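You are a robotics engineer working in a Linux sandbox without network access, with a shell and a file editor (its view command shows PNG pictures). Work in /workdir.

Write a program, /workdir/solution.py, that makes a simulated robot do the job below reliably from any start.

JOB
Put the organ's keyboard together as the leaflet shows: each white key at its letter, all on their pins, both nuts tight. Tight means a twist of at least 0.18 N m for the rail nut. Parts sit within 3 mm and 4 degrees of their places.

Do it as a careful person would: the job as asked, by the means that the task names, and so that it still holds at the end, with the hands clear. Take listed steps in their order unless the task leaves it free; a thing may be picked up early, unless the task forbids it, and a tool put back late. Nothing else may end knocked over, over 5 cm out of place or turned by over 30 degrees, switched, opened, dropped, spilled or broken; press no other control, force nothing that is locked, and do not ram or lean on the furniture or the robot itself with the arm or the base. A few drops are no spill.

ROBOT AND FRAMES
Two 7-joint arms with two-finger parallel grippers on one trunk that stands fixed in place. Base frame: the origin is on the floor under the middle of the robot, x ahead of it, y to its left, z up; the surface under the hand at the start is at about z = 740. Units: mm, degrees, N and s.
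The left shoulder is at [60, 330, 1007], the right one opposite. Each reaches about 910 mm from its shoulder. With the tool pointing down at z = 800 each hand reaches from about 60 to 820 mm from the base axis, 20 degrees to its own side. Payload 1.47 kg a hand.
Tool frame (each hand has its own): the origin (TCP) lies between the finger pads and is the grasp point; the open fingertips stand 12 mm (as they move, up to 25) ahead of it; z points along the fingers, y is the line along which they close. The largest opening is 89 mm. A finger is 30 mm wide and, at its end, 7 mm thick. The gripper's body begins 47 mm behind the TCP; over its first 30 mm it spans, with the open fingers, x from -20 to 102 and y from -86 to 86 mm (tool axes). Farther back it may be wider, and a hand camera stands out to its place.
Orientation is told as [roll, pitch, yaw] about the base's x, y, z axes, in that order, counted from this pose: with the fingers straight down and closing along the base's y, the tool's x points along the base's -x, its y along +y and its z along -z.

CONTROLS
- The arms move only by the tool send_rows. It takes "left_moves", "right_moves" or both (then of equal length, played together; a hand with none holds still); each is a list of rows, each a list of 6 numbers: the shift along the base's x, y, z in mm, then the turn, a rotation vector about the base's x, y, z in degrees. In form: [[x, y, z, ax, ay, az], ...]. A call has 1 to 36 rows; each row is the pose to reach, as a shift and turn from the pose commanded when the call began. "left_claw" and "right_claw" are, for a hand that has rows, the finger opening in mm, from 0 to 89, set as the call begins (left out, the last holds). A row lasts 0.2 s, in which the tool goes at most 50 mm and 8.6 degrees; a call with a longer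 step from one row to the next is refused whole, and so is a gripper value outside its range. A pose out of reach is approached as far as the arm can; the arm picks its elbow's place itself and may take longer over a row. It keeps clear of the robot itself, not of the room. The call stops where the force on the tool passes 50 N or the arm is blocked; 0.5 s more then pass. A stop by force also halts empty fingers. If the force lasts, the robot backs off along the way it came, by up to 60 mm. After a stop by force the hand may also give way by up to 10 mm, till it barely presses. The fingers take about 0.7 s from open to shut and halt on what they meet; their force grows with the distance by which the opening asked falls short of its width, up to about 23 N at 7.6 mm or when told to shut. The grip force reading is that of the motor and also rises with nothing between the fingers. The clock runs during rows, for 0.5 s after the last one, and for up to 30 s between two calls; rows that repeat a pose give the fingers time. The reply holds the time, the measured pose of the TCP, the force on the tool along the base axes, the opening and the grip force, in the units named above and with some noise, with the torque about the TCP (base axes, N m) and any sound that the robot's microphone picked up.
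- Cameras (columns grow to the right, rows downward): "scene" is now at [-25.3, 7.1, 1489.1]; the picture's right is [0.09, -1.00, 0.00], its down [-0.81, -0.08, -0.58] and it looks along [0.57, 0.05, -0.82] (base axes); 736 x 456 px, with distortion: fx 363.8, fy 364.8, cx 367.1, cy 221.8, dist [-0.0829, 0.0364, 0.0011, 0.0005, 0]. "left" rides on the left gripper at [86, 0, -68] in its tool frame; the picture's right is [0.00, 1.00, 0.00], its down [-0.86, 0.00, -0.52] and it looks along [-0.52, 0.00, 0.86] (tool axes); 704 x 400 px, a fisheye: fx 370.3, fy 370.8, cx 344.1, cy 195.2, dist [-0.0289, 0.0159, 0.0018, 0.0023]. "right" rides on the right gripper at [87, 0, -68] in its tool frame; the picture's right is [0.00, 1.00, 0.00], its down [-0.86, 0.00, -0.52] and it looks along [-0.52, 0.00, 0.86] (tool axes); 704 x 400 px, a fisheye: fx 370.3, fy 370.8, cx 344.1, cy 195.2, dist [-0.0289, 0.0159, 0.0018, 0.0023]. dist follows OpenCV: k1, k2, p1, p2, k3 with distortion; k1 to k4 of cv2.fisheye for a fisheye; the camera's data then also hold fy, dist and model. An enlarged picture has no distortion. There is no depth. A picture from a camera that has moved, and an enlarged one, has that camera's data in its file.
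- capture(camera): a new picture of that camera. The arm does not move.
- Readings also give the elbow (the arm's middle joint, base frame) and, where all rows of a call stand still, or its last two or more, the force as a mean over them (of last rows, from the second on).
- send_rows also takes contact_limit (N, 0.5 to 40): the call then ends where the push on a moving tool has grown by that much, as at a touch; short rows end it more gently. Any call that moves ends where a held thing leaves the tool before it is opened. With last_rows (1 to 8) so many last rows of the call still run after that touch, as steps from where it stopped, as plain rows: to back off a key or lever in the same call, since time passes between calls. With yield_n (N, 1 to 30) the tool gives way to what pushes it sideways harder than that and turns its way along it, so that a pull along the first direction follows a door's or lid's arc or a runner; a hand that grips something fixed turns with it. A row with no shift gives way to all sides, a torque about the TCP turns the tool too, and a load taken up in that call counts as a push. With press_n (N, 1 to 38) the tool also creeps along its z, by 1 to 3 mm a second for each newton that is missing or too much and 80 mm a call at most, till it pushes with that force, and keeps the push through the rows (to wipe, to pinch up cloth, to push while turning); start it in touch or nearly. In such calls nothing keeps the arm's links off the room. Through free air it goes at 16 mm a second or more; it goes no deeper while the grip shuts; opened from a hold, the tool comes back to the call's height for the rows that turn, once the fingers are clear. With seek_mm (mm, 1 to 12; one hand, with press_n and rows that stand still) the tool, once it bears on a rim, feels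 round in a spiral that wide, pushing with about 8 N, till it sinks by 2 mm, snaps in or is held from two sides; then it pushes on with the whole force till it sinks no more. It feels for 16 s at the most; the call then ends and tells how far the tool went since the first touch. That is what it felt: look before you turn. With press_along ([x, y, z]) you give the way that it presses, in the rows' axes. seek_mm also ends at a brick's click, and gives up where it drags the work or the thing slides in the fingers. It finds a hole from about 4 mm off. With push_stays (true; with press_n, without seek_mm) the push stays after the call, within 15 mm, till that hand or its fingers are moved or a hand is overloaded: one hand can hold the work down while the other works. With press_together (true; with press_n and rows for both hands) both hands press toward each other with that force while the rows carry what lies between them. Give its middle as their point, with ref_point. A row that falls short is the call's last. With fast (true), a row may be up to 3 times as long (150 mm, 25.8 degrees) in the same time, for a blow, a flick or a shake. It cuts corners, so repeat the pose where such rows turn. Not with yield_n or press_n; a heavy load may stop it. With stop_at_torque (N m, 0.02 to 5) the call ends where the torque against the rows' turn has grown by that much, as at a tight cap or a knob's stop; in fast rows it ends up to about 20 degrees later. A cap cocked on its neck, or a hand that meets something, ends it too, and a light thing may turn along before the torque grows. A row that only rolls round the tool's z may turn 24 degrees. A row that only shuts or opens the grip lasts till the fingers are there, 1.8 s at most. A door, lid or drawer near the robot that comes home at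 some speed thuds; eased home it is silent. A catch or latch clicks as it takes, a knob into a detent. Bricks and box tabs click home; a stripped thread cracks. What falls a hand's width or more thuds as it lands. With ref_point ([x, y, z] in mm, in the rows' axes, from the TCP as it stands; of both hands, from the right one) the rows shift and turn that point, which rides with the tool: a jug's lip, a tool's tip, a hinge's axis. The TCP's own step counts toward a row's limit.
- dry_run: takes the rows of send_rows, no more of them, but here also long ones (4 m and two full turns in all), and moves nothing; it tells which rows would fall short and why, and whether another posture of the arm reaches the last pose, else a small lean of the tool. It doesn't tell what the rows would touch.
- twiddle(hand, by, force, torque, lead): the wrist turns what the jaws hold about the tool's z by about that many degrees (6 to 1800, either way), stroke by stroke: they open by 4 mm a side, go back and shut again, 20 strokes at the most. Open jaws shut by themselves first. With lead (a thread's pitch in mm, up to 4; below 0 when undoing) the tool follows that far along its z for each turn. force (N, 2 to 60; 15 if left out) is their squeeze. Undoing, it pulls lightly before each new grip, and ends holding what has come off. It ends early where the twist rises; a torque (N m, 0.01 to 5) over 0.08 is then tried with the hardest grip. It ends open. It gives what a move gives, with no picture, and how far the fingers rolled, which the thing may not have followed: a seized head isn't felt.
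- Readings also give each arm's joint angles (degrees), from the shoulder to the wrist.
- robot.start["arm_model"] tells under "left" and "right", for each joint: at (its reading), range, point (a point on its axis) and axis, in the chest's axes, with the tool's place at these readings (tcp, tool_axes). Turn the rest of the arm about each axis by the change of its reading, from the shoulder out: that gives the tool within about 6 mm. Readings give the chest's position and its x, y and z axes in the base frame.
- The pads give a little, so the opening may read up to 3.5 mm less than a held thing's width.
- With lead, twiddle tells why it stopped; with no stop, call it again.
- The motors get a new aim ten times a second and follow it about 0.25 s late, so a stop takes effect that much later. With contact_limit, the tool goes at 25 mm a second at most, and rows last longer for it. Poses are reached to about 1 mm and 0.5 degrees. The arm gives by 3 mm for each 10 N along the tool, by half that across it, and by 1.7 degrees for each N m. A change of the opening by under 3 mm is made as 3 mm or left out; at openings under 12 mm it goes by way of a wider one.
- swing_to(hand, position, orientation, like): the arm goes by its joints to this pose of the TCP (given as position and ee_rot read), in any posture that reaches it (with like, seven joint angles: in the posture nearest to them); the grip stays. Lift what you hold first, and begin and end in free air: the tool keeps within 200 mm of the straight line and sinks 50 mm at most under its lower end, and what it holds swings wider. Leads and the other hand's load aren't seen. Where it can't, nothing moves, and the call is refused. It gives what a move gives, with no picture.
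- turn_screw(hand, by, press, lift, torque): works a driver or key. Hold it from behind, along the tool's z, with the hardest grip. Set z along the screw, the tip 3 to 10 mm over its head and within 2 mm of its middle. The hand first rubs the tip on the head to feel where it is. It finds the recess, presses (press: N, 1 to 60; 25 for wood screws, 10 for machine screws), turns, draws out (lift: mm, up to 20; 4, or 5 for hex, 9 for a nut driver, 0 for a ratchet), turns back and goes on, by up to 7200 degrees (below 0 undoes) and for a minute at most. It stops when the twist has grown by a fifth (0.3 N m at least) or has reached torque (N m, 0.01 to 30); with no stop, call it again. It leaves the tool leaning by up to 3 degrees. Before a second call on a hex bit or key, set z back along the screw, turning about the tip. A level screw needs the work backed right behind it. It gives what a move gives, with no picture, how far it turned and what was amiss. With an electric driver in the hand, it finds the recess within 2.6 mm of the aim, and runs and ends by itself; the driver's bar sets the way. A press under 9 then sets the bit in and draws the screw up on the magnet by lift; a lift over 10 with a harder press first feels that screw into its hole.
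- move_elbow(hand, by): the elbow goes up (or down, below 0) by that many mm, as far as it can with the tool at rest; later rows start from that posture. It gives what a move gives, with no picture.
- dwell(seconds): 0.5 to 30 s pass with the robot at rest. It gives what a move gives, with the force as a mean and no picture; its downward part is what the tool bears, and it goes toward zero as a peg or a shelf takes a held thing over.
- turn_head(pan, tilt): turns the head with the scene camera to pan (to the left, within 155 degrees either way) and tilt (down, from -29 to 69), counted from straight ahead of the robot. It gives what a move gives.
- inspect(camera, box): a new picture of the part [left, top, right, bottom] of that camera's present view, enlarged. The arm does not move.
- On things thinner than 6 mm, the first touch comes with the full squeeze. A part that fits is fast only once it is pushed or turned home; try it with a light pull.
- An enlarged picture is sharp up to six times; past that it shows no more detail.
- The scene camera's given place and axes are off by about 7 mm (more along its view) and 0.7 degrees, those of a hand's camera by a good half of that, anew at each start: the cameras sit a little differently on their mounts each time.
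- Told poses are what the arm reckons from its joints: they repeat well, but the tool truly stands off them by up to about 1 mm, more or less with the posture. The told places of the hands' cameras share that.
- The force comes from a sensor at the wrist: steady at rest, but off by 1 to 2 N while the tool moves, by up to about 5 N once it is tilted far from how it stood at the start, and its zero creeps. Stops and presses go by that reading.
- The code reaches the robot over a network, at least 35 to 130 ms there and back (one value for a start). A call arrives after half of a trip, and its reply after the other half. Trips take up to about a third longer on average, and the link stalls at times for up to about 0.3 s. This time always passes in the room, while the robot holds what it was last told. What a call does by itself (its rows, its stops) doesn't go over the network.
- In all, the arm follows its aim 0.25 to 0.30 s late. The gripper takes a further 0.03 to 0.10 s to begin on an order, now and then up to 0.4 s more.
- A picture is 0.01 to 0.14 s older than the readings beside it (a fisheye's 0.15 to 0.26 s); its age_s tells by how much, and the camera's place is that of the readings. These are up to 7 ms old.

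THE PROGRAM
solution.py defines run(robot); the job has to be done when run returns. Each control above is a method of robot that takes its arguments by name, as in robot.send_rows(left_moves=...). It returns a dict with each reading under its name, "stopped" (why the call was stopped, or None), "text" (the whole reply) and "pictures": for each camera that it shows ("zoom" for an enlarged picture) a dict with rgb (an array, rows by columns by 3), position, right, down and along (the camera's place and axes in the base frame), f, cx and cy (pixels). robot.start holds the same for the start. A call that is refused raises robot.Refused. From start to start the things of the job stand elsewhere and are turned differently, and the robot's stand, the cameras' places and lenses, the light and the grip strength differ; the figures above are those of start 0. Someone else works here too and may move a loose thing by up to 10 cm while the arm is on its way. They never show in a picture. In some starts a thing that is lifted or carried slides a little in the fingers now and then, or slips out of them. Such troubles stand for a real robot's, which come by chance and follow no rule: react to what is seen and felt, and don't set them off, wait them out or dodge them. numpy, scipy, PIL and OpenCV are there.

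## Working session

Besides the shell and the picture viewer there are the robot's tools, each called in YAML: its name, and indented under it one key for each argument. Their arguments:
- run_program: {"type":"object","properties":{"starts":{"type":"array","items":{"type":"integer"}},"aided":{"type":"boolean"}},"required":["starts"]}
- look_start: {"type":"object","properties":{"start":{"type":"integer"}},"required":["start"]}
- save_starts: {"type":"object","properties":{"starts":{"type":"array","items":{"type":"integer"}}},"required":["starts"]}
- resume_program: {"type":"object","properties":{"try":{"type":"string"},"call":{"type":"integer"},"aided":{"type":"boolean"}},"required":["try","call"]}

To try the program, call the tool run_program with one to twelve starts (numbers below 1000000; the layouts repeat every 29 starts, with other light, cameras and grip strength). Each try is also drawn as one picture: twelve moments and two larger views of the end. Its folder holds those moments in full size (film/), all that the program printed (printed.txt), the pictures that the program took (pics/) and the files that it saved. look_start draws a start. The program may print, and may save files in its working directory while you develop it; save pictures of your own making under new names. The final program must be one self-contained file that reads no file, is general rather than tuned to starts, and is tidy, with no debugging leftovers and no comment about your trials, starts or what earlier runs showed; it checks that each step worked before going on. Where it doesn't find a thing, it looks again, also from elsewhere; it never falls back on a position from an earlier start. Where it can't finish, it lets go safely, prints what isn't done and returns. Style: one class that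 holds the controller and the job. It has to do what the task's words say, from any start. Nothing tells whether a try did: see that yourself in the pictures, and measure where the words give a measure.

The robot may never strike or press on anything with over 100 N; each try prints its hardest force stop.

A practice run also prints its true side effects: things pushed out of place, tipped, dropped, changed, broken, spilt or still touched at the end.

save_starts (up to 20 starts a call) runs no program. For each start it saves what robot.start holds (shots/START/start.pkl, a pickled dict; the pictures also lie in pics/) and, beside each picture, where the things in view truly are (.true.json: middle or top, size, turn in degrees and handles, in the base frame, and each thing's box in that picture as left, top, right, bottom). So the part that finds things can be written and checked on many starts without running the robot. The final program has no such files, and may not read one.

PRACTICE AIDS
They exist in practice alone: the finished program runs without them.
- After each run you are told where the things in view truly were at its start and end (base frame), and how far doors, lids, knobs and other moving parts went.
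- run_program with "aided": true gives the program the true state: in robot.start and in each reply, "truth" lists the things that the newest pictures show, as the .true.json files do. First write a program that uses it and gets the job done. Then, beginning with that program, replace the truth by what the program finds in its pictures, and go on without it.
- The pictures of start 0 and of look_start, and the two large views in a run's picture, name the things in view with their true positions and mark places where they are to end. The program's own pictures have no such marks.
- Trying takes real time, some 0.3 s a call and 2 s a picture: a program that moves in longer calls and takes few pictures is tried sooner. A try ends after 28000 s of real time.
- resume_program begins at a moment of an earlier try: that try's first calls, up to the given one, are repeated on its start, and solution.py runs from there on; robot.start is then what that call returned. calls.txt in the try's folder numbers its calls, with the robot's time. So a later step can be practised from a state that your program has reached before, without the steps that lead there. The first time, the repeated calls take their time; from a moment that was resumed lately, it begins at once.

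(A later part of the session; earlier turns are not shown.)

```bash
cd /workdir && cat src/a_geometry.py | sed -n 1,95p; grep -n "in_picture\|sample(\|\.rgb" src/d_*.py src/f_job.py; cat src/d_strays.py
```

```text
"""Assembles the organ's keyboard: white keys, black keys, front strip, rail and two nuts.

The head camera finds the parts, the hand cameras measure them by fitting edge models to the
pictures, and every part is checked on its seat before the next one is fetched.
Poses are 4 x 4 matrices; units are mm, degrees, N and N m.
"""
import bisect
import contextlib
import functools
import itertools
from collections import Counter
from types import SimpleNamespace as Record

import cv2
import numpy as np
from scipy import ndimage, optimize
from scipy.spatial import ConvexHull, KDTree
from scipy.spatial.transform import Rotation

Trouble = RuntimeError


# ---------------------------------------------------------------- geometry

def frame(shift=(0, 0, 0), turn=(0, 0, 0)):
    pose = np.eye(4)
    pose[:3, :3] = Rotation.from_rotvec(turn, degrees=True).as_matrix()
    pose[:3, 3] = shift
    return pose


def flat(x=0.0, y=0.0, z=0.0, yaw=0.0):
    return frame((x, y, z), (0, 0, yaw))


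def from_axes(position, x_axis, y_axis, z_axis):
    u, _, vt = np.linalg.svd(np.array([x_axis, y_axis, z_axis], float).T)
    pose = frame(position)
    pose[:3, :3] = u @ vt
    return pose


def inverse(pose):
    return np.linalg.inv(pose)


def carry(pose, points):
    return np.asarray(points, float) @ pose[:3, :3].T + pose[:3, 3]


def shifted(pose, shift):
    return frame(shift) @ pose


def raised(pose, height):
    return shifted(pose, (0, 0, height))


def turn_of(pose):
    return Rotation.from_matrix(pose[:3, :3]).as_rotvec(degrees=True)


def yaw_of(pose):
    return np.degrees(np.arctan2(pose[1, 0], pose[0, 0]))


def step_between(start, end):
    """Shift and rotation vector from start to end, in the base's axes."""
    return np.r_[end[:3, 3] - start[:3, 3], turn_of(end @ inverse(start))]


def apart(first, second):
    step = step_between(first, second)
    return np.linalg.norm(step[:3]), np.linalg.norm(step[3:])


def nudged(pose, change, pivot):
    """The pose after a small shift and a turn about pivot, all in its own axes."""
    return pose @ frame(pivot + change[:3], change[3:]) @ frame(-pivot)


def rolled(pose, angle, pivot):
    return nudged(pose, np.array([0, 0, 0, angle, 0, 0]), pivot)


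def unit(vector):
    return vector / np.linalg.norm(vector, axis=-1, keepdims=True)


def span(low, high, step):
    return np.linspace(low, high, int(np.ceil((high - low) / step)) + 1)


def around(reach, step):
    return span(-reach, reach, step)
src/d_finding.py:15:    return sample(cv2.GaussianBlur(view.rgb, (0, 0), 1), pixels), in_picture(view, pixels)
src/d_finding.py:84:    blank = Record(**{**vars(view), 'rgb': cv2.morphologyEx(view.rgb, cv2.MORPH_CLOSE, np.ones((9, 9), np.uint8))})
src/d_strays.py:14:    logs = [np.log(cv2.GaussianBlur(view.rgb, (0, 0), 0.8) + 20) for view in views]
src/d_strays.py:77:        if not in_picture(view, pixels).all() or hidden(view, points, [*view.hands, *blockers]).mean() > 0.1:
src/d_strays.py:79:        colours = np.log(sample(view.rgb, pixels[None])[0] + 8)
src/d_strays.py:93:    light = np.log(sample(view.rgb, project(view, rings)).mean(2) + 8)


# ---------------------------------------------------------------- finding parts that lie anyhow

SCAN_REACH = 190


def relief(views, centre):
    """Points in space round a centre where the edges of several pictures fall together."""
    size = 2 * SCAN_REACH
    corners = np.float32(rectangle(0, size, 0, size))
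    origin = centre[:2] - SCAN_REACH
    levels = span(TABLE - 3, TABLE + 100, 1.5)
    logs = [np.log(cv2.GaussianBlur(view.rgb, (0, 0), 0.8) + 20) for view in views]
    scores = []
    for z in levels:
        details = []
        for view, log in zip(views, logs):
            warp = cv2.getPerspectiveTransform(np.float32(project(view, ring(corners + origin, z))), corners)
            level = cv2.warpPerspective(log, warp, (size, size), borderMode=cv2.BORDER_REPLICATE)
            detail = level - cv2.GaussianBlur(level, (0, 0), 1.6)
            details.append(detail / np.sqrt(cv2.blur(np.square(detail).sum(2), (5, 5)) + 0.015 ** 2)[..., None])
        scores.append(cv2.blur(np.square(np.mean(details, axis=0)).sum(2), (5, 5))[::2, ::2])
    scores = np.array(scores)
    peaks = (scores > 0.62) & (scores == ndimage.maximum_filter1d(scores, 15, axis=0))
    level, row, column = np.nonzero(peaks)
    points, scores = np.c_[origin + 2 * np.c_[column, row], levels[level]], scores[peaks]
    on_same_ray = (KDTree(pixels).query_ball_point(pixels, 2.5) for pixels in (project(view, points) for view in views))
    rivals = np.max([[scores[each].max() for each in groups] for groups in on_same_ray], axis=0)
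    return points[scores > rivals - 0.1]


def standing_out(points, known):
    """The points that are higher than the table and than all known points round them."""
    nearby = KDTree(known[:, :2]).query_ball_point(points[:, :2], 9)
    return points[points[:, 2] > [known[each, 2].max(initial=TABLE) + 4 for each in nearby]]


def rows_in(points):
    """The unbroken rows among points, the fullest first: a pose along each, and its length."""
    points = points[KDTree(points).query_ball_point(points, 8, return_length=True) > 7]
    random = np.random.default_rng(0)
    while len(points) >= 20:
        best = []
        for first, second in random.choice(points, (500, 2)):
            ahead = (points - first) @ unit(second - first + 1e-6)
            near = np.flatnonzero(np.square(points - first).sum(1) - ahead ** 2 < 17 ** 2)
            near = near[np.argsort(ahead[near])]
            best = max(best, *np.split(near, np.flatnonzero(np.diff(ahead[near]) > 30) + 1), key=len)
        if len(best) < 20:
            return
        row, points = points[best], np.delete(points, best, axis=0)
        along = np.linalg.svd(row - row.mean(0), full_matrices=False)[2][0]
        low, high = np.percentile((row - row.mean(0)) @ along, (1, 99))
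        across = unit(np.cross((0, 0, 1), along))
        yield from_axes(row.mean(0) + along * (low + high) / 2, along, across, np.cross(along, across)), high - low


def knots_in(points):
    """The clusters of a nut's size among points, the fullest first: a pose at each, and its length."""
    while len(points) and len(near := max(KDTree(points).query_ball_point(points, 20), key=len)) >= 8:
        yield frame(points[near].mean(0)), KINDS['nut'].shape.size[0]
        points = np.delete(points, near, axis=0)


def letter_shows(view, name, pose, blockers):
    """Whether a white key has its yellow letter where it belongs; None if that cannot be seen.

    The letter is yellower than the white beside it, and than the bare wood at the key's other end.
    """
    if name not in WHITE_KEYS or unit(view.pose[:3, 3] - pose[:3, 3]) @ pose[:3, 2] < 0.3:
        return None

    def yellowness(xs, ys):
        points = carry(pose, ring(list(itertools.product(xs, ys)), 18.5))
        pixels = project(view, points)
        if not in_picture(view, pixels).all() or hidden(view, points, [*view.hands, *blockers]).mean() > 0.1:
            return None
        colours = np.log(sample(view.rgb, pixels[None])[0] + 8)
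        return np.percentile(colours[:, 1] - colours[:, 2], 70)

    head = KINDS[name].shape.centres[0][1] + around(6, 2)
    letter, white = yellowness(span(-148, -136, 2), head), yellowness(span(-123, -117, 2), head)
    wood = yellowness(span(-15, -3, 2), around(4, 2))
    if letter is None or white is None:
        return None
    return bool(letter > white + 0.15 and (wood is None or letter > wood))


def collar_shows(view, pose):
    """Whether the face taken for a nut's plain top shows the ring of the collar, which belongs below."""
    rings = carry(pose, [ring(polygon(0, 0, radius, 36), 16) for radius in span(5.5, 9.5, 1)])
    light = np.log(sample(view.rgb, project(view, rings)).mean(2) + 8)
    faces_camera = unit(view.pose[:3, 3] - pose[:3, 3]) @ pose[:3, 2] > 0.7
    return faces_camera and np.median(abs(np.diff(light, 2, axis=0)).max(0)) > 0.1


def plainest(name, pose):
    """The plainest of the poses that pictures cannot tell from this one."""
    middle = KINDS[name].shape.middle
    if name in PLAIN_BARS and pose[2, 2] < 0:
        pose = rolled(pose, 180, middle)
    if name == 'nut' and abs(pose[2, 2]) < 0.97:
        return pose @ flat(yaw=np.degrees(np.arctan2(pose[2, 1], pose[2, 0])))
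    side = sides_up(Record(name=name, pose=pose))[0]
    (x, y, z), facing = carry(pose, middle), pose @ side_frame(name, side)
    level = flat(x, y, TABLE, yaw_of(facing)) @ lying(name, side)
    if facing[2, 2] > 0.97 and (name == 'nut' or abs(pose[2, 0]) < 0.03) and z < carry(level, middle)[2] + 3:
        return level
    return pose


def agreement(views, shape, pose, blockers):
    """The support for a pose when each picture may be off by a little."""
    fits = [fit([view], shape, pose, blockers, np.repeat((0.5, 0.1), 3), (2, 2)) for view in views]
    return np.average([each.support for each in fits], weights=[each.seen + 1e-6 for each in fits])


def refit(views, part, blockers):
    """Fits a part anew close to its last pose, whichever side is up."""
    shape, pose = KINDS[part.name].shape, part.pose
    for offsets in ((around(3, 1.5), around(4.5, 1.5), around(4.5, 1.5), STILL, STILL, STILL),
                    (around(8, 1), STILL, STILL, STILL, STILL, STILL)):
        pose = search(views, shape, pose, blockers, offsets)
    found = fit(views, shape, pose, blockers, (2, 2, 1, 1, 0.7, 2), (4, 3, 3, 2, 2), part.pose)
    return Record(name=part.name, pose=plainest(part.name, found.pose), seen=found.seen,
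                  support=agreement(views, shape, found.pose, blockers))


def misgivings(views, name, pose, blockers):
    """How much speaks against a pose: it sinks into things or floats, lies askew, or shows the wrong face."""
    shape = KINDS[name].shape
    points = carry(pose, shape.skin[:, :3])
    core = carry(pose, shape.skin[:, :3] - 3 * shape.skin[:, 3:])
    supports = [thing for thing in blockers if thing[0] is not LEAFLET]
    sunk = np.any([distances(core, *thing) == 0 for thing in supports], axis=0).mean()
    clear = min(points[:, 2].min() - TABLE, *(distances(points, *thing).min() for thing in supports))
    doubt = 1.5 * sunk + 0.04 * max(0, -2.5 - clear) + 0.02 * max(0, clear - 11)
    doubt += 0.02 * (2 - pose[2, 2] - abs(pose[2, 1:3]).max())
    if name == 'nut':
        return doubt + 0.3 * np.mean([collar_shows(view, pose) for view in views])
    shows = [letter_shows(view, name, pose, blockers) for view in views]
    return doubt + (-0.1 if True in shows else 0.3 if False in shows else 0)


def fit_anyhow(views, name, row, length, blockers):
    """Fits a part that lies along a row of this length with any side up."""
    shape = KINDS[name].shape
    least_seen = (1.3 if name == 'nut' else 0.5) * len(shape.points)
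    if name == 'nut':
        turns = [flat(yaw=yaw) @ frame(turn=(0, tilt, 0))
                 for tilt in (0, 40, 90, 140, 180) for yaw in (range(0, 360, 30) if 0 < tilt < 180 else (0, 15))]
        steps = [(around(10.5, 1.5),) * 3 + (STILL,) * 3]
    else:
        even = name in PLAIN_BARS
        turns = [flat(yaw=yaw) @ frame(turn=(roll, 0, 0))
                 for yaw in (STILL if even else (0, 180)) for roll in range(0, 180 if even else 360, 30)]
        steps = [(STILL, around(10.5, 1.5), around(10.5, 1.5), STILL, around(4.5, 1.5), around(4.5, 1.5)),
                 (around(abs(shape.size[0] - length) / 2 + 12, 1), around(2, 1), around(2, 1), STILL, STILL, STILL)]

    def best_from(poses, count):
        fits = [fit(views, shape, pose, blockers, np.repeat((4, 8), 3), (4, 3, 3, 2, 2)) for pose in poses]
        fits = sorted((each for each in fits if each.seen > least_seen), key=lambda each: -each.support)
        for each in fits[:count]:
            each.support = agreement(views, shape, each.pose, blockers) - misgivings(views, name, each.pose, blockers)
        return sorted(fits[:count], key=lambda each: -each.support)

    poses = [raised(row, -5) @ turn @ frame(-shape.middle) for turn in turns]
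    for offsets in steps:
        poses = [search(views[:3], shape, pose, blockers, offsets) for pose in poses]
    fits = best_from(poses, 8)
    for found in [each for each in fits[:3] if each.support > max(0.2, fits[0].support - 0.15)]:
        sights = unit(np.mean([view.pose[:3, 3] for view in views], axis=0) - carry(found.pose, shape.middle))
        fits += best_from([shifted(found.pose, nearer * sights) for nearer in (-7, -3.5, 3.5, 7)]
                          + [rolled(found.pose, roll, shape.middle) for roll in (-15, 15)], 2)
        fits += best_from([nudged(found.pose, np.r_[0, 0, 0, 180 * axis], shape.middle) for axis in np.eye(3)], 3)
    best = max(fits, key=lambda each: each.support, default=Record(pose=row, support=0))
    return Record(name=name, pose=plainest(name, best.pose), support=best.support)


def find_stray(views, names, points, things, table):
    """The part among the names that best explains points that stand out or a patch of odd colour; or None."""
    known = np.concatenate([top_side(*thing) for thing in things])
    clouds = [(standing_out(points, known), 5), *((patch, 1) for patch in odd_patches(views[0], things, table)[:4])]
    trials = []
    for name, (cloud, count) in itertools.product(sorted(set(names)), clouds):
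        size, rows = KINDS[name].shape.size[0], (knots_in if name == 'nut' else rows_in)(cloud)
        trials += [(length / size, name, row, length) for row, length in itertools.islice(rows, count)
                   if 0.35 * size < length < size + 32]
    best = None
    for share, name, row, length in sorted(trials, key=lambda trial: max(0, 0.85 - trial[0])):
        handicap = 0.5 * max(0, 0.8 - share)
        if best and (best.support > 0.9 - handicap or best.support > 0.72 and len(set(names)) == 1):
            break
        found = fit_anyhow(views, name, row, length, things)
        found.support -= handicap
        easily_mistaken = name == 'nut' and np.hypot(*(known - centre_of(found))[:, :2].T).min() < 25
        if found.support > max(best.support if best else 0, 0.53 if easily_mistaken else 0.48):
            best = found
    return best
```

View /tmp/fov.png

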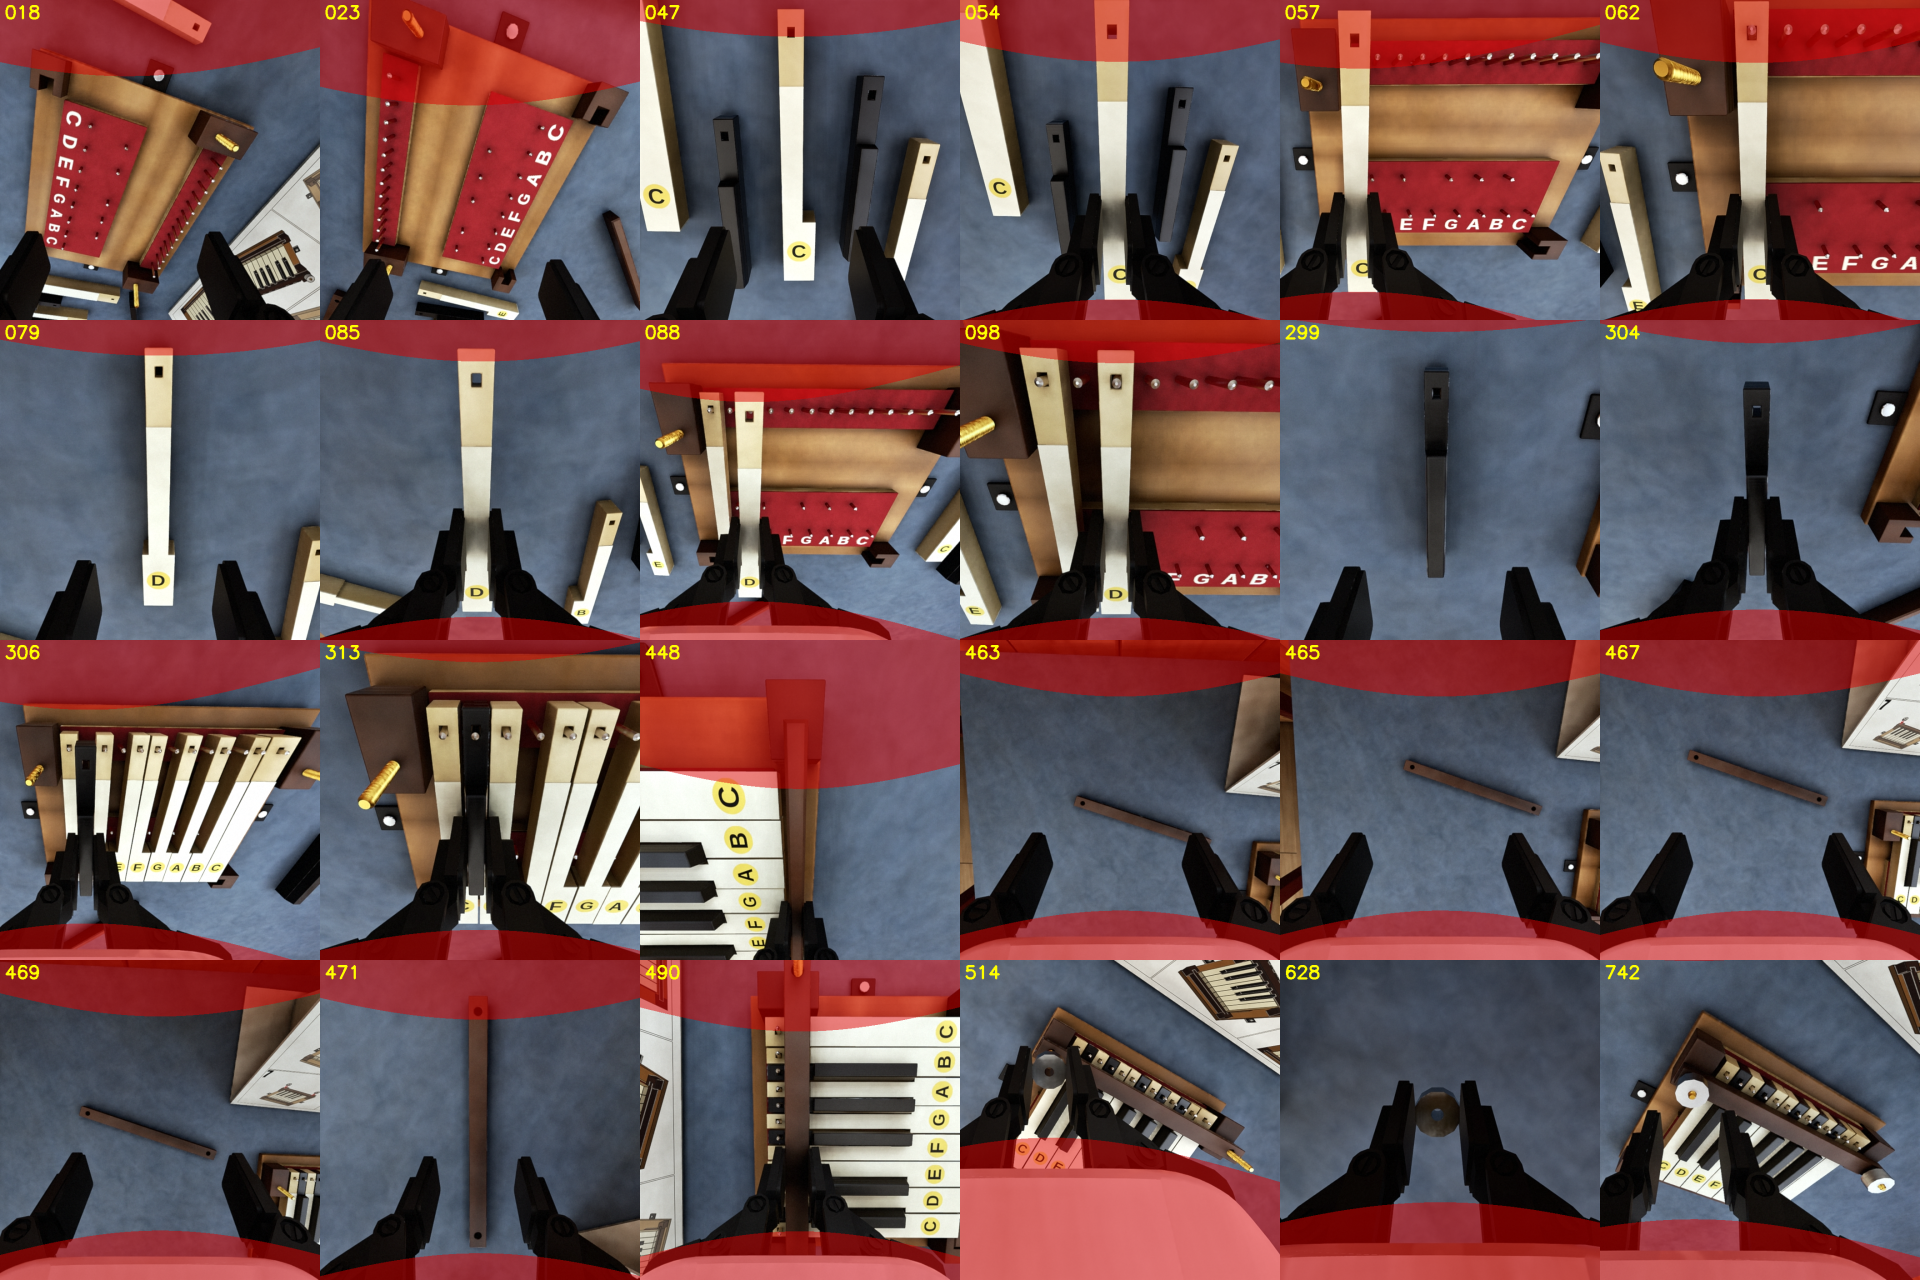

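```bash
cd /workdir && cat src/d_finding.py; grep -n "HAND_CAMERA" src/*.py; cat dev/tail.py; cat dev/build.py; cat dev/x_audit.py; cat dev/brief.py
```

```text
# ---------------------------------------------------------------- finding things on the table

CELL = 3.0
GRID = np.stack(np.meshgrid(np.arange(150, 1250, CELL), np.arange(-900, 1000, CELL), indexing='ij'), -1)
PART_LEVEL = TABLE + 16
ON_TABLE = (8, 8, 1.5, 0.4, 0.4, 5)
STILL = (0,)


def top_view(view, z):
    points = np.dstack([GRID, np.full(GRID.shape[:2], z)])
    pixels = project(view, points)
    return sample(cv2.GaussianBlur(view.rgb, (0, 0), 1), pixels), in_picture(view, pixels)


def cells(points):
    """Column and row of points in a top view."""
    return np.rint((np.asarray(points)[..., :2] - GRID[0, 0]) / CELL)[..., ::-1].astype(np.int32)


def blobs(mask, opening):
    """The connected pieces of a mask that are at least opening cells wide, largest first."""
    mask = cv2.morphologyEx(mask.astype(np.uint8), cv2.MORPH_OPEN, np.ones((opening, opening), np.uint8))
    count, labels, stats, _ = cv2.connectedComponentsWithStats(mask)
    return (labels == label for label in sorted(range(1, count), key=lambda label: -stats[label, 4]))


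def shadow_of(view, things, z, margin):
    """The cells of a top view at height z that the things cover in the picture."""
    mask = np.zeros(GRID.shape[:2], np.uint8)
    for shape, pose in things:
        for solid in shape.solids:
            local = carry(inverse(view.pose) @ pose, solid)
            ahead, houses_camera = local[local[:, 2] > 10], np.linalg.norm(local.mean(0)) < 30
            if len(ahead) and not houses_camera:
                corners = on_level(view, to_pixels(view, ahead), z).clip(-5000, 5000)
                cv2.fillConvexPoly(mask, cv2.convexHull(cells(corners)), 1)
    return cv2.dilate(mask, np.ones((2 * margin + 1,) * 2, np.uint8)) > 0


def tones(rgb, seen):
    """Lightness and warmth as logarithms against the blue table top nearby, and where that top is."""
    logs = np.log(rgb + 8)
    light, warmth = logs.mean(2), logs[..., 0] - logs[..., 2]
    bare = seen & (warmth < min(-0.05, 0.4 * np.percentile(warmth[seen], 10)))
    if bare.sum() < 100:
        raise Trouble('the table top is not in view')
    bare &= abs(light - np.median(light[bare])) < 0.9
    weight = cv2.blur(bare.astype(np.float32), (51, 51)) + 1e-3
    light, warmth = (tone - (cv2.blur(tone * bare, (51, 51)) + 1e-3 * np.median(tone[bare])) / weight
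                     for tone in (light, warmth))
    return light, warmth, bare


def find_table(view):
    """The table top's lowest and highest x and y."""
    top = GRID[next(blobs(tones(*top_view(view, TABLE))[2], 5))]
    return np.percentile(top, 0.3, axis=0), np.percentile(top, 99.7, axis=0)


def find_bed(view):
    rgb, seen = top_view(view, TABLE + FELT)
    red = seen & (rgb[..., 0] > 2.2 * rgb[..., 1]) & (rgb[..., 0] > 50)
    red = cv2.morphologyEx(red.astype(np.uint8), cv2.MORPH_CLOSE, np.ones((5, 5), np.uint8))
    for felt in itertools.islice(blobs(red, 7), 6):
        (x, y), sides, angle = cv2.minAreaRect(GRID[felt].astype(np.float32))
        if abs(max(sides) - 190) < 30 and abs(min(sides) - 78) < 25:
            pose = flat(x, y, TABLE, (angle + 45) % 90 - 45) @ flat(116)
            offsets = around(9, 1.5), around(9, 1.5), around(12, 4), STILL, STILL, around(3, 1)
            found = fit([view], BED, search([view], BED, pose, [], offsets), [], (10, 10, 10, 1, 1, 2))
            if found.support > 0.3:
                return found.pose
    raise Trouble('the organ is not in view')


def find_leaflet(view, bed_pose):
    rgb, seen = top_view(view, TABLE)
    light, warmth, _ = tones(rgb, seen)
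    behind = (GRID[..., 0] > bed_pose[0, 3] - 80) & (abs(GRID[..., 1] - bed_pose[1, 3]) < 480)
    paper = (seen & behind & (light > 0.5) & (warmth < 0.9)).astype(np.uint8)
    paper = ndimage.binary_fill_holes(cv2.morphologyEx(paper, cv2.MORPH_CLOSE, np.ones((3, 3), np.uint8)))
    blank = Record(**{**vars(view), 'rgb': cv2.morphologyEx(view.rgb, cv2.MORPH_CLOSE, np.ones((9, 9), np.uint8))})
    for sheet in itertools.islice(blobs(paper, 9), 2):
        points = GRID[sheet]
        left, right = (points[np.argmax(points @ (-1, side))] for side in (0.7, -0.7))
        pose = flat(*(left + right) / 2, TABLE, np.degrees(np.arctan2(right[0] - left[0], left[1] - right[1])))
        if abs(np.linalg.norm(left - right) - LEAFLET.size[1]) < 70:
            offsets = around(24, 3), around(24, 3), STILL, STILL, STILL, around(6, 1)
            pose = search([blank], LEAFLET, pose, [(BED, bed_pose)], offsets)
            return fit([blank], LEAFLET, pose, [(BED, bed_pose)], (10, 10, 3, 0.5, 2, 3)).pose
    raise Trouble('the leaflet is not in view')


def best_bar(evidence, length, width):
    """Where and how turned a bar covers most evidence: share, x, y, yaw."""
    best, half = (0, 0, 0, 0), int(length / 2 / CELL) + 2
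    evidence = cv2.GaussianBlur(evidence.astype(np.float32), (0, 0), 1)
    for yaw in range(0, 180, 5) if length > 2 * width else STILL:
        along, across = np.tensordot(flat(yaw=-yaw)[:2, :2], np.mgrid[-half:half + 1, -half:half + 1] * CELL, 1)
        kernel = ((abs(along) <= length / 2) & (abs(across) <= width / 2)).astype(np.float32)
        _, share, _, (column, row) = cv2.minMaxLoc(cv2.filter2D(evidence, -1, kernel / kernel.sum()))
        best = max(best, (share, *GRID[row, column], yaw))
    return best


def match(view, names, middle, blockers, reach, leeway=ON_TABLE):
    """Fits each of the named kinds round a pose of their middle; best first."""
    along, across, swing = reach
    offsets = around(along, 1.5), around(across, 1.5), STILL, STILL, STILL, around(swing, 1.5)
    fits = []
    for name in names:
        shape = KINDS[name].shape
        pose = search([view], shape, middle @ frame(-shape.middle * (1, 1, 0)), blockers, offsets)
        found = fit([view], shape, pose, blockers, leeway)
        found.name = name
        fits.append(found)
    return sorted(fits, key=lambda found: -found.support)


def middle_of(name, pose):
    return pose @ frame(KINDS[name].shape.middle * (1, 1, 0))


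def centre_of(part):
    return carry(part.pose, KINDS[part.name].shape.middle)


def stands_on_table(pose):
    return pose[2, 2] > 0.998 and abs(pose[2, 3] - TABLE) < 4


def near_each_other(part, other):
    return distances(top_side(KINDS[part.name].shape, part.pose)[::7], KINDS[other.name].shape, other.pose).min() < 40


def solids_of(parts):
    return [(KINDS[part.name].shape, part.pose) for part in parts]


def find_alike(view, names, count, evidence, blockers):
    """Up to count parts of kinds that look alike, tried where the evidence for them is strongest."""
    length = min(KINDS[name].shape.size[0] for name in names)
    width = 20 if length < 50 else 11
    evidence, found = evidence.copy(), []
    for _ in range(2 * count + 3):
        share, x, y, yaw = best_bar(evidence, length, width)
        if share < (0.3 if len(found) < count else 0.8):
            break
        guesses = [flat(x, y, TABLE, yaw + turn) for turn in ((0, 180) if 100 < length < 200 else STILL)]
        reach = (30, 18, 4.5) if length > 200 else (15, 13.5, 6)
        best = max((match(view, names, guess, blockers + solids_of(found), reach)[0] for guess in guesses),
                   key=lambda each: each.support)
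        covered = shadow_of(view, solids_of([best]), PART_LEVEL, 0)
        if best.support > 0.42 and covered.any() and evidence[covered].mean() > 0.25:
            found.append(best)
            evidence[shadow_of(view, solids_of([best]), PART_LEVEL, 2)] = 0
        else:
            ends = cells(carry(guesses[0], [(-length / 2, 0, 0), (length / 2, 0, 0)])).tolist()
            cv2.line(evidence, *ends, 0, int(width / CELL) + 3)
    return sorted(found, key=lambda each: -each.support)[:count]


def ramp(tone, low, high):
    return np.clip((tone - low) / (high - low), 0, 1).astype(np.float32)


def table_top(view, things, table):
    """The top view's tones, how unlike the bare table each cell looks, and the cells that no known thing covers."""
    rgb, seen = top_view(view, PART_LEVEL)
    light, warmth, _ = tones(rgb, seen)
    inside = ((GRID > table[0] + 15) & (GRID < table[1] - 15)).all(2)
    return Record(light=light, warmth=warmth,
                  foreign=np.maximum(ramp(abs(light), 0.1, 0.5), ramp(abs(warmth), 0.08, 0.35)),
                  free=seen & inside & ~shadow_of(view, [*view.hands, *things], PART_LEVEL, 2))


def find_parts(view, wanted, things, table):
    """The parts of the names wanted that stand upright on the table, and points on whatever else stands about."""
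    top = table_top(view, things, table)
    free, foreign = top.free, top.foreign
    brown = ramp(top.warmth, 0.35, 0.65) * ramp(top.light, 0.4, 0.1)
    looks = ((WHITE_KEYS, ramp(top.light, 0.25, 0.55)), (PLAIN_BARS, brown),
             (('black',), foreign * (1 - 0.6 * brown) * ramp(top.light, 0.3, 0.1)), (('nut',), foreign))
    parts, bulky = [], np.zeros_like(free)
    for names, evidence in looks:
        if 'nut' in names:
            bulky = functools.reduce(np.logical_or, blobs(free & (foreign > 0.7), 16), bulky)
            free &= ~ndimage.binary_dilation(bulky, iterations=6)
        alike = [name for name in wanted if name in names]
        if alike:
            parts += find_alike(view, sorted(set(alike)), len(alike), evidence * free, things + solids_of(parts))
            free &= ~shadow_of(view, solids_of(parts), PART_LEVEL, 2)
    return parts, ring(GRID[::2, ::2][bulky[::2, ::2]], TABLE + 75)


def odd_patches(view, things, table):
    """Points on each patch of the table that is neither bare nor a known thing, the largest first."""
    top = table_top(view, things, table)
    return [ring(GRID[patch], PART_LEVEL) for patch in itertools.islice(blobs(top.free & (top.foreign > 0.6), 3), 12)]
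src/b_models.py:192:HAND_CAMERA = from_axes((86, 0, -68), (0, 1, 0), (-0.8565, 0, -0.516), (-0.516, 0, 0.8565))
src/f_job.py:238:        view.pose = (view.pose if camera == 'scene' else self.tool(camera) @ HAND_CAMERA) @ self.mount[camera]
src/f_job.py:252:        local = carry(inverse(self.tool(hand) @ HAND_CAMERA), points)
src/f_job.py:339:        tool = shifted(tool, centre + (0, 0, 300 + 15 * (self.scans % 3)) - (tool @ HAND_CAMERA)[:3, 3])


# ======== development harness ========
import pickle, time, base64, zlib, traceback
np.set_printoptions(precision=1, suppress=True, linewidth=200)
DEV = Record(calls=0, t0=time.time(), job=None, fits=[])
_fit = fit
def fit(views, shape, pose, blockers, *a, **k):
    r = _fit(views, shape, pose, blockers, *a, **k)
    if len(views) <= 2 and getattr(views[0], 'tag', None): DEV.fits.append((views[-1], shape, Record(**vars(r)), blockers))
    return r
def _name(shape):
    return 'bed' if shape is BED else next((n for n, k in KINDS.items() if k.shape is shape), '?')
def _flush():
    if not DEV.fits: return
    view = DEV.fits[0][0]; best = {}
    for v, s, r, b in DEV.fits:
        k = tuple((carry(r.pose, s.middle)[:2] // 30).tolist())
        if k not in best or r.support > best[k][1].support: best[k] = (s, r, b)
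    print('   fit', view.tag, ' '.join(f'{_name(s)}:{r.support:.2f}' for v, s, r, b in DEV.fits))
    im = np.ascontiguousarray((255 * (view.rgb / 255) ** .75).astype(np.uint8)[..., ::-1])
    for k, (s, r, b) in best.items():
        for u in project(view, carry(r.pose, visible_edges(view, s, r.pose, b)[0])): cv2.circle(im, (int(u[0] + .5), int(u[1] + .5)), 1, (255, 255, 0) if s is BED else (0, 255, 0), -1)
    cv2.imwrite(f'fit_{view.tag}.jpg', im, [cv2.IMWRITE_JPEG_QUALITY, 88]); DEV.fits = []
class Spy:
    def __init__(s, robot): s.r = robot; s.start = robot.start; s.Refused = robot.Refused
    def __getattr__(s, name):
        def call(**k):
            _flush(); DEV.calls += 1
            r = getattr(s.r, name)(**k)
            if r.get('stopped') and 'as much as was asked' not in r['stopped'] and 'torque' not in r['stopped']: print('   STOP', DEV.calls, r['t'], r['stopped'][:90], r['left_position'], r['right_position'])
            if name in ('move_elbow', 'swing_to'): print('   ', name, DEV.calls, k['hand'], _j(DEV.job, k['hand']), '->', np.round(r[k['hand'] + '_joint angles']).astype(int).tolist())
            for line in r.get('text', '').split('\n'):
                if any(w in line for w in ('thud', 'crack', 'click', 'hear')): print('   HEARD', DEV.calls, line[:120])
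            return r
        return call
def _wrap(name, show):
    old = getattr(KeyboardAssembler, name)
    def new(self, *a, **k):
        DEV.before = self.held and self.held.grip
        r = old(self, *a, **k)
        text = show(self, r, *a, **k)
        if text is not None: print(f'[{DEV.calls} t={self.reading["t"]:.0f} real={time.time() - DEV.t0:.0f}] {name}: {text}')
        return r
    setattr(KeyboardAssembler, name, new)
def _light(self):
    s = {k: v for k, v in self.__dict__.items() if k not in ('robot', 'leads', 'setbacks')}
    s['reading'] = {k: v for k, v in s['reading'].items() if k not in ('pictures', 'truth', 'arm_model')}
    s['lenses'] = {c: {k: v for k, v in p.items() if k != 'rgb'} for c, p in s['lenses'].items()}
    return s
def _small(view): return dict(jpg=cv2.imencode('.png', view.rgb.astype(np.uint8))[1], f=view.f, centre=view.centre, pose=view.pose, hands=[(2 * s.solids[0][:, 1].min(), p) for s, p in view.hands])
def _tag(self, view, hand, points):
    view.tag = f'{DEV.calls:04d}'; pickle.dump(dict(state=_light(self), hand=hand, views=[_small(view)]), open(f'view_{view.tag}.pkl', 'wb'))
def _keep(kind):
    def keep(self, views, *a):
        DEV.views = views = views if isinstance(views, list) else [views]
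        pickle.dump(dict(state=_light(self), args=a, views=[_small(v) for v in views]), open(f'{kind}_{DEV.calls:04d}.pkl', 'wb'))
    return keep
def _j(self, h): return np.round(self.reading[h + '_joint angles']).astype(int).tolist()
def _p(p): return f'{p.name}{centre_of(p).round().astype(int).tolist()}' + ('' if stands_on_table(p.pose) else f'up{p.pose[2, :3]}') + f'{getattr(p, "support", 0):.2f}'
def _scanned(self, r, centre):
    ims = []
    for view in DEV.views[:2]:
        im = np.ascontiguousarray((255 * (view.rgb / 255) ** .65).astype(np.uint8)[..., ::-1])
        for p in self.loose:
            s = KINDS[p.name].shape
            for u in project(view, carry(p.pose, visible_edges(view, s, p.pose, self.things([p]))[0])): im[int(u[1] + .5), int(u[0] + .5)] = (0, 255, 0)
        ims.append(im[60:620])
    cv2.imwrite(f'scan_{DEV.calls:04d}.jpg', np.hstack(ims), [cv2.IMWRITE_JPEG_QUALITY, 92])
    new = [p for p in self.loose if not hasattr(p, 'old')]
    for p in new: p.old = 1
    return f'SCAN {centre[:2].round()} found ' + ' '.join(_p(p) for p in new if hasattr(p, 'support')) + f' missing {self.missing()}'
def _bearings(s, r):
    for p in s.loose: p.old = 1
    return ' '.join(_p(p) for p in s.loose) + f' clutter {len(s.clutter)} missing {s.missing()}'
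_wrap('close_up', _tag); _wrap('look_down_on', _keep('scan')); _wrap('overview', _keep('survey')); _wrap('scan', _scanned); _wrap('get_bearings', _bearings)
_wrap('calibrate', lambda s, r, h: f'{h} bed {r} mount {s.mount[h][:3, 3]} {turn_of(s.mount[h])}')
_wrap('pick_up', lambda s, p, *a: f'{p.part.name} {p.hand} side {p.grip.side} hold {p.grip.hold} pitch {p.grip.pitch} open {p.opening} twist {twist_of(p.hand, p.tool):.0f} direct {p.seat_pose is not None} dw {s.held.width - p.grip.width:.1f} {_j(s, p.hand)}')
_wrap('measure_held', lambda s, r, *a: f'{step_between(inverse(DEV.before), inverse(s.held.grip))}')
_wrap('settle', lambda s, r, place: f'{misplaced(s.held.name, s.held_pose(), place).ravel()}')
_wrap('feel', lambda s, r, h, t, l: f'left {r:.1f} F {s.reading[h + "_force"]} stop {bool(s.reading["stopped"])}' if s.held or s.reading['stopped'] else None)
_wrap('bed_in', lambda s, r, *a: f'{step_between(s.bed, r)}')
_wrap('height_at', lambda s, r, *a: f'{r:.1f}')
_old_send = KeyboardAssembler.send
def _send(self, hand, poses, opening=None, **o):
    before, m = self.aim[hand], self.twist(hand); r = _old_send(self, hand, poses, opening, **o)
    if 'stop_at_torque' in o: DEV.turned = -yaw_of(self.tool(hand) @ inverse(before)); DEV.tq = f'shut {m} limit {o["stop_at_torque"]:.2f} end {self.twist(hand)}'
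    return r
KeyboardAssembler.send = _send
_wrap('stroke', lambda s, r, p, place, pace, t=None: f'{DEV.tq} RESIST {"p" if pace < 6 else ""}{DEV.turned:.0f}{"" if r else "!NO"} of {p.sweep}' if r or pace < 6 else None)
_wrap('hand_over', lambda s, r, g: f'HANDED to {s.held.hand} side {s.held.side} hold {g.hold} {_j(s, "left")} {_j(s, "right")}')
_wrap('put_down', lambda s, r: f'PUT {_p(s.loose[-1]) if not s.lost else s.lost[-1]}')
_wrap('drag', lambda s, r, p: f'DRAG {_p(p)}')
_wrap('let_go', lambda s, r, *a: next((f'{misplaced(r.name, r.pose, x.part.pose).ravel()}' for x in s.steps[:1] if x.part), None))
_old_recover = KeyboardAssembler.recover
def _recover(self):
    pickle.dump(_light(self), open(f'state_{DEV.calls:04d}.pkl', 'wb')); print(f'--- {self.steps[0].label if self.steps else None} (call {DEV.calls})')
    return _old_recover(self)
KeyboardAssembler.recover = _recover
def run(robot):
    import builtins; log = open('log.txt', 'w', buffering=1); global print
    print = lambda *a: builtins.print(*a, file=log)
    spy = Spy(robot)
    if RESUME is None: job = KeyboardAssembler(spy)
    else:
        job = KeyboardAssembler.__new__(KeyboardAssembler); job.__dict__.update(pickle.loads(zlib.decompress(base64.b64decode(RESUME)))); job.robot = spy; job.setbacks = Trouble, robot.Refused, ValueError, IndexError, cv2.error
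        if not hasattr(job, 'steps'):
            job.steps = [s for s in job.seats if not s.done] + job.seats[-2:]
            for s, n in zip(job.seats, seats_in_order()): s.rolls, s.probes = n.rolls, n.probes
        DEV.calls = RESUME_CALL; job.get_bearings = lambda: None; job.leads = job.look_around()
        globals()['_light'] = (lambda f: lambda s: {k: v for k, v in f(s).items() if k != 'get_bearings'})(_light)
    DEV.job = job
    try: (EXTRA or type(job).run)(job)
    except Exception: print(traceback.format_exc(limit=-4)); builtins.print(traceback.format_exc(limit=-1))
    finally: _flush(); print('END', DEV.calls, f'real={time.time() - DEV.t0:.0f}')
EXTRA = None
"build.py final | dev [RUN CALL] [extra.py]"
import sys,glob,base64,zlib
src=''.join(open(f).read() for f in sorted(glob.glob('/workdir/src/*.py')))
if sys.argv[1]=='dev':
    a=[x for x in sys.argv[2:] if not x.endswith('.py')]
    src+=open('/workdir/dev/tail.py').read()
    if a: src+=f"RESUME={base64.b64encode(zlib.compress(open(f'/workdir/runs/{a[0]}/state_{int(a[1]):04d}.pkl','rb').read()))!r}\nRESUME_CALL={int(a[1])}\n"
    else: src+='RESUME=None\n'
    for x in sys.argv[2:]:
        if x.endswith('.py'): src+=open(x).read()
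open('/workdir/solution.py','w').write(src); compile(src,'solution.py','exec')
def audit(job, k):
    "a slow proof at first touch, then hard passes, then the proof again: the same stop angle means there was no slack"
    nut = job.seats[k].part; plan = job.stroke_plan(nut); h = plan.hand
    job.travel(h, raised(nut.pose @ plan.grip, 46), NUT_OPENING)
    place = job.bed_in(job.close_up(h, carry(job.bed, BED.corners))) @ inverse(job.bed) @ nut.pose
    job.feel(h, place @ plan.grip, 5)
    def yaw(): return [(t['centre'][1], t['yaw']) for t in job.robot.capture(camera=h).get('truth', []) if 'nut' in t['name']]
    y0 = yaw(); out = []
    for twist in (0.18, 0.23):
        r = job.stroke(plan, place, 1.5, twist); out.append(f'{twist}:{DEV.turned:.0f}{"" if r else "!NO"}')
    y1 = yaw()
    for _ in range(0, 240, plan.sweep): job.stroke(plan, place, 6)
    for twist in (0.18, 0.23):
        r = job.stroke(plan, place, 1.5, twist); out.append(f'{twist}:{DEV.turned:.0f}{"" if r else "!NO"}')
    print('AUDIT', job.seats[k].label, h, plan.sweep, plan.grip[:3, 2], *out, y0, y1, yaw()); job.rise(h, 130)
def EXTRA(job):
    job.run()
    if not job.steps: audit(job, -2); audit(job, -1); job.withdraw()
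import sys,re,glob
for run in [r for a in sys.argv[1:] for r in sorted(glob.glob(f'/workdir/runs/{a}*'))]:
    print('=====',run[14:]); last=shown=prev=None; H=[]; R=[]; tries={}
    for l in open(f'{run}/log.txt'):
        l=l.rstrip(); s=re.sub(r' t=\d+ real=\d+','',l)
        if l.startswith('---'): seat=l; continue
        if 'pick_up:' in l: last=re.sub(r'pick_up: |\[[-\d, ]+\]$','',s); continue
        if 'height_at' in l: H.append(float(l.split()[-1])); continue
        if 'RESIST' in l: R.append(l.split()[-3]); continue
        if l.startswith('AUDIT'): print(l); continue
        if 'settle:' in l: tries[last]=tries.get(last,0)+1; continue
        if 'get_bearings' in l:
            if not l.endswith('[]'): print(l[l.index('clutter'):])
            continue
        if l.startswith('[') and not any(w in l for w in ('SCAN','HANDED','PUT','DRAG')) or l.startswith('   fit') or 'move_elbow' in l or 'swing_to' in l or 'left the tool' in l or 'HEARD' in l and 'crack' not in l: continue
        if l==prev: continue
        prev=l
        if last!=shown and not l.startswith('END'): print('  ',last); shown=last
        print(re.sub(r'scan: |put_down: |hand_over: | \[[-\d, ]+\] \[[-\d, ]+\]$| missing \[\]','',s)[:170])
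    print('touch',min(H,default=0),max(H,default=0),'resist',*R,'pecks',[(k.split(' side')[0],v) for k,v in tries.items() if v>1])
```

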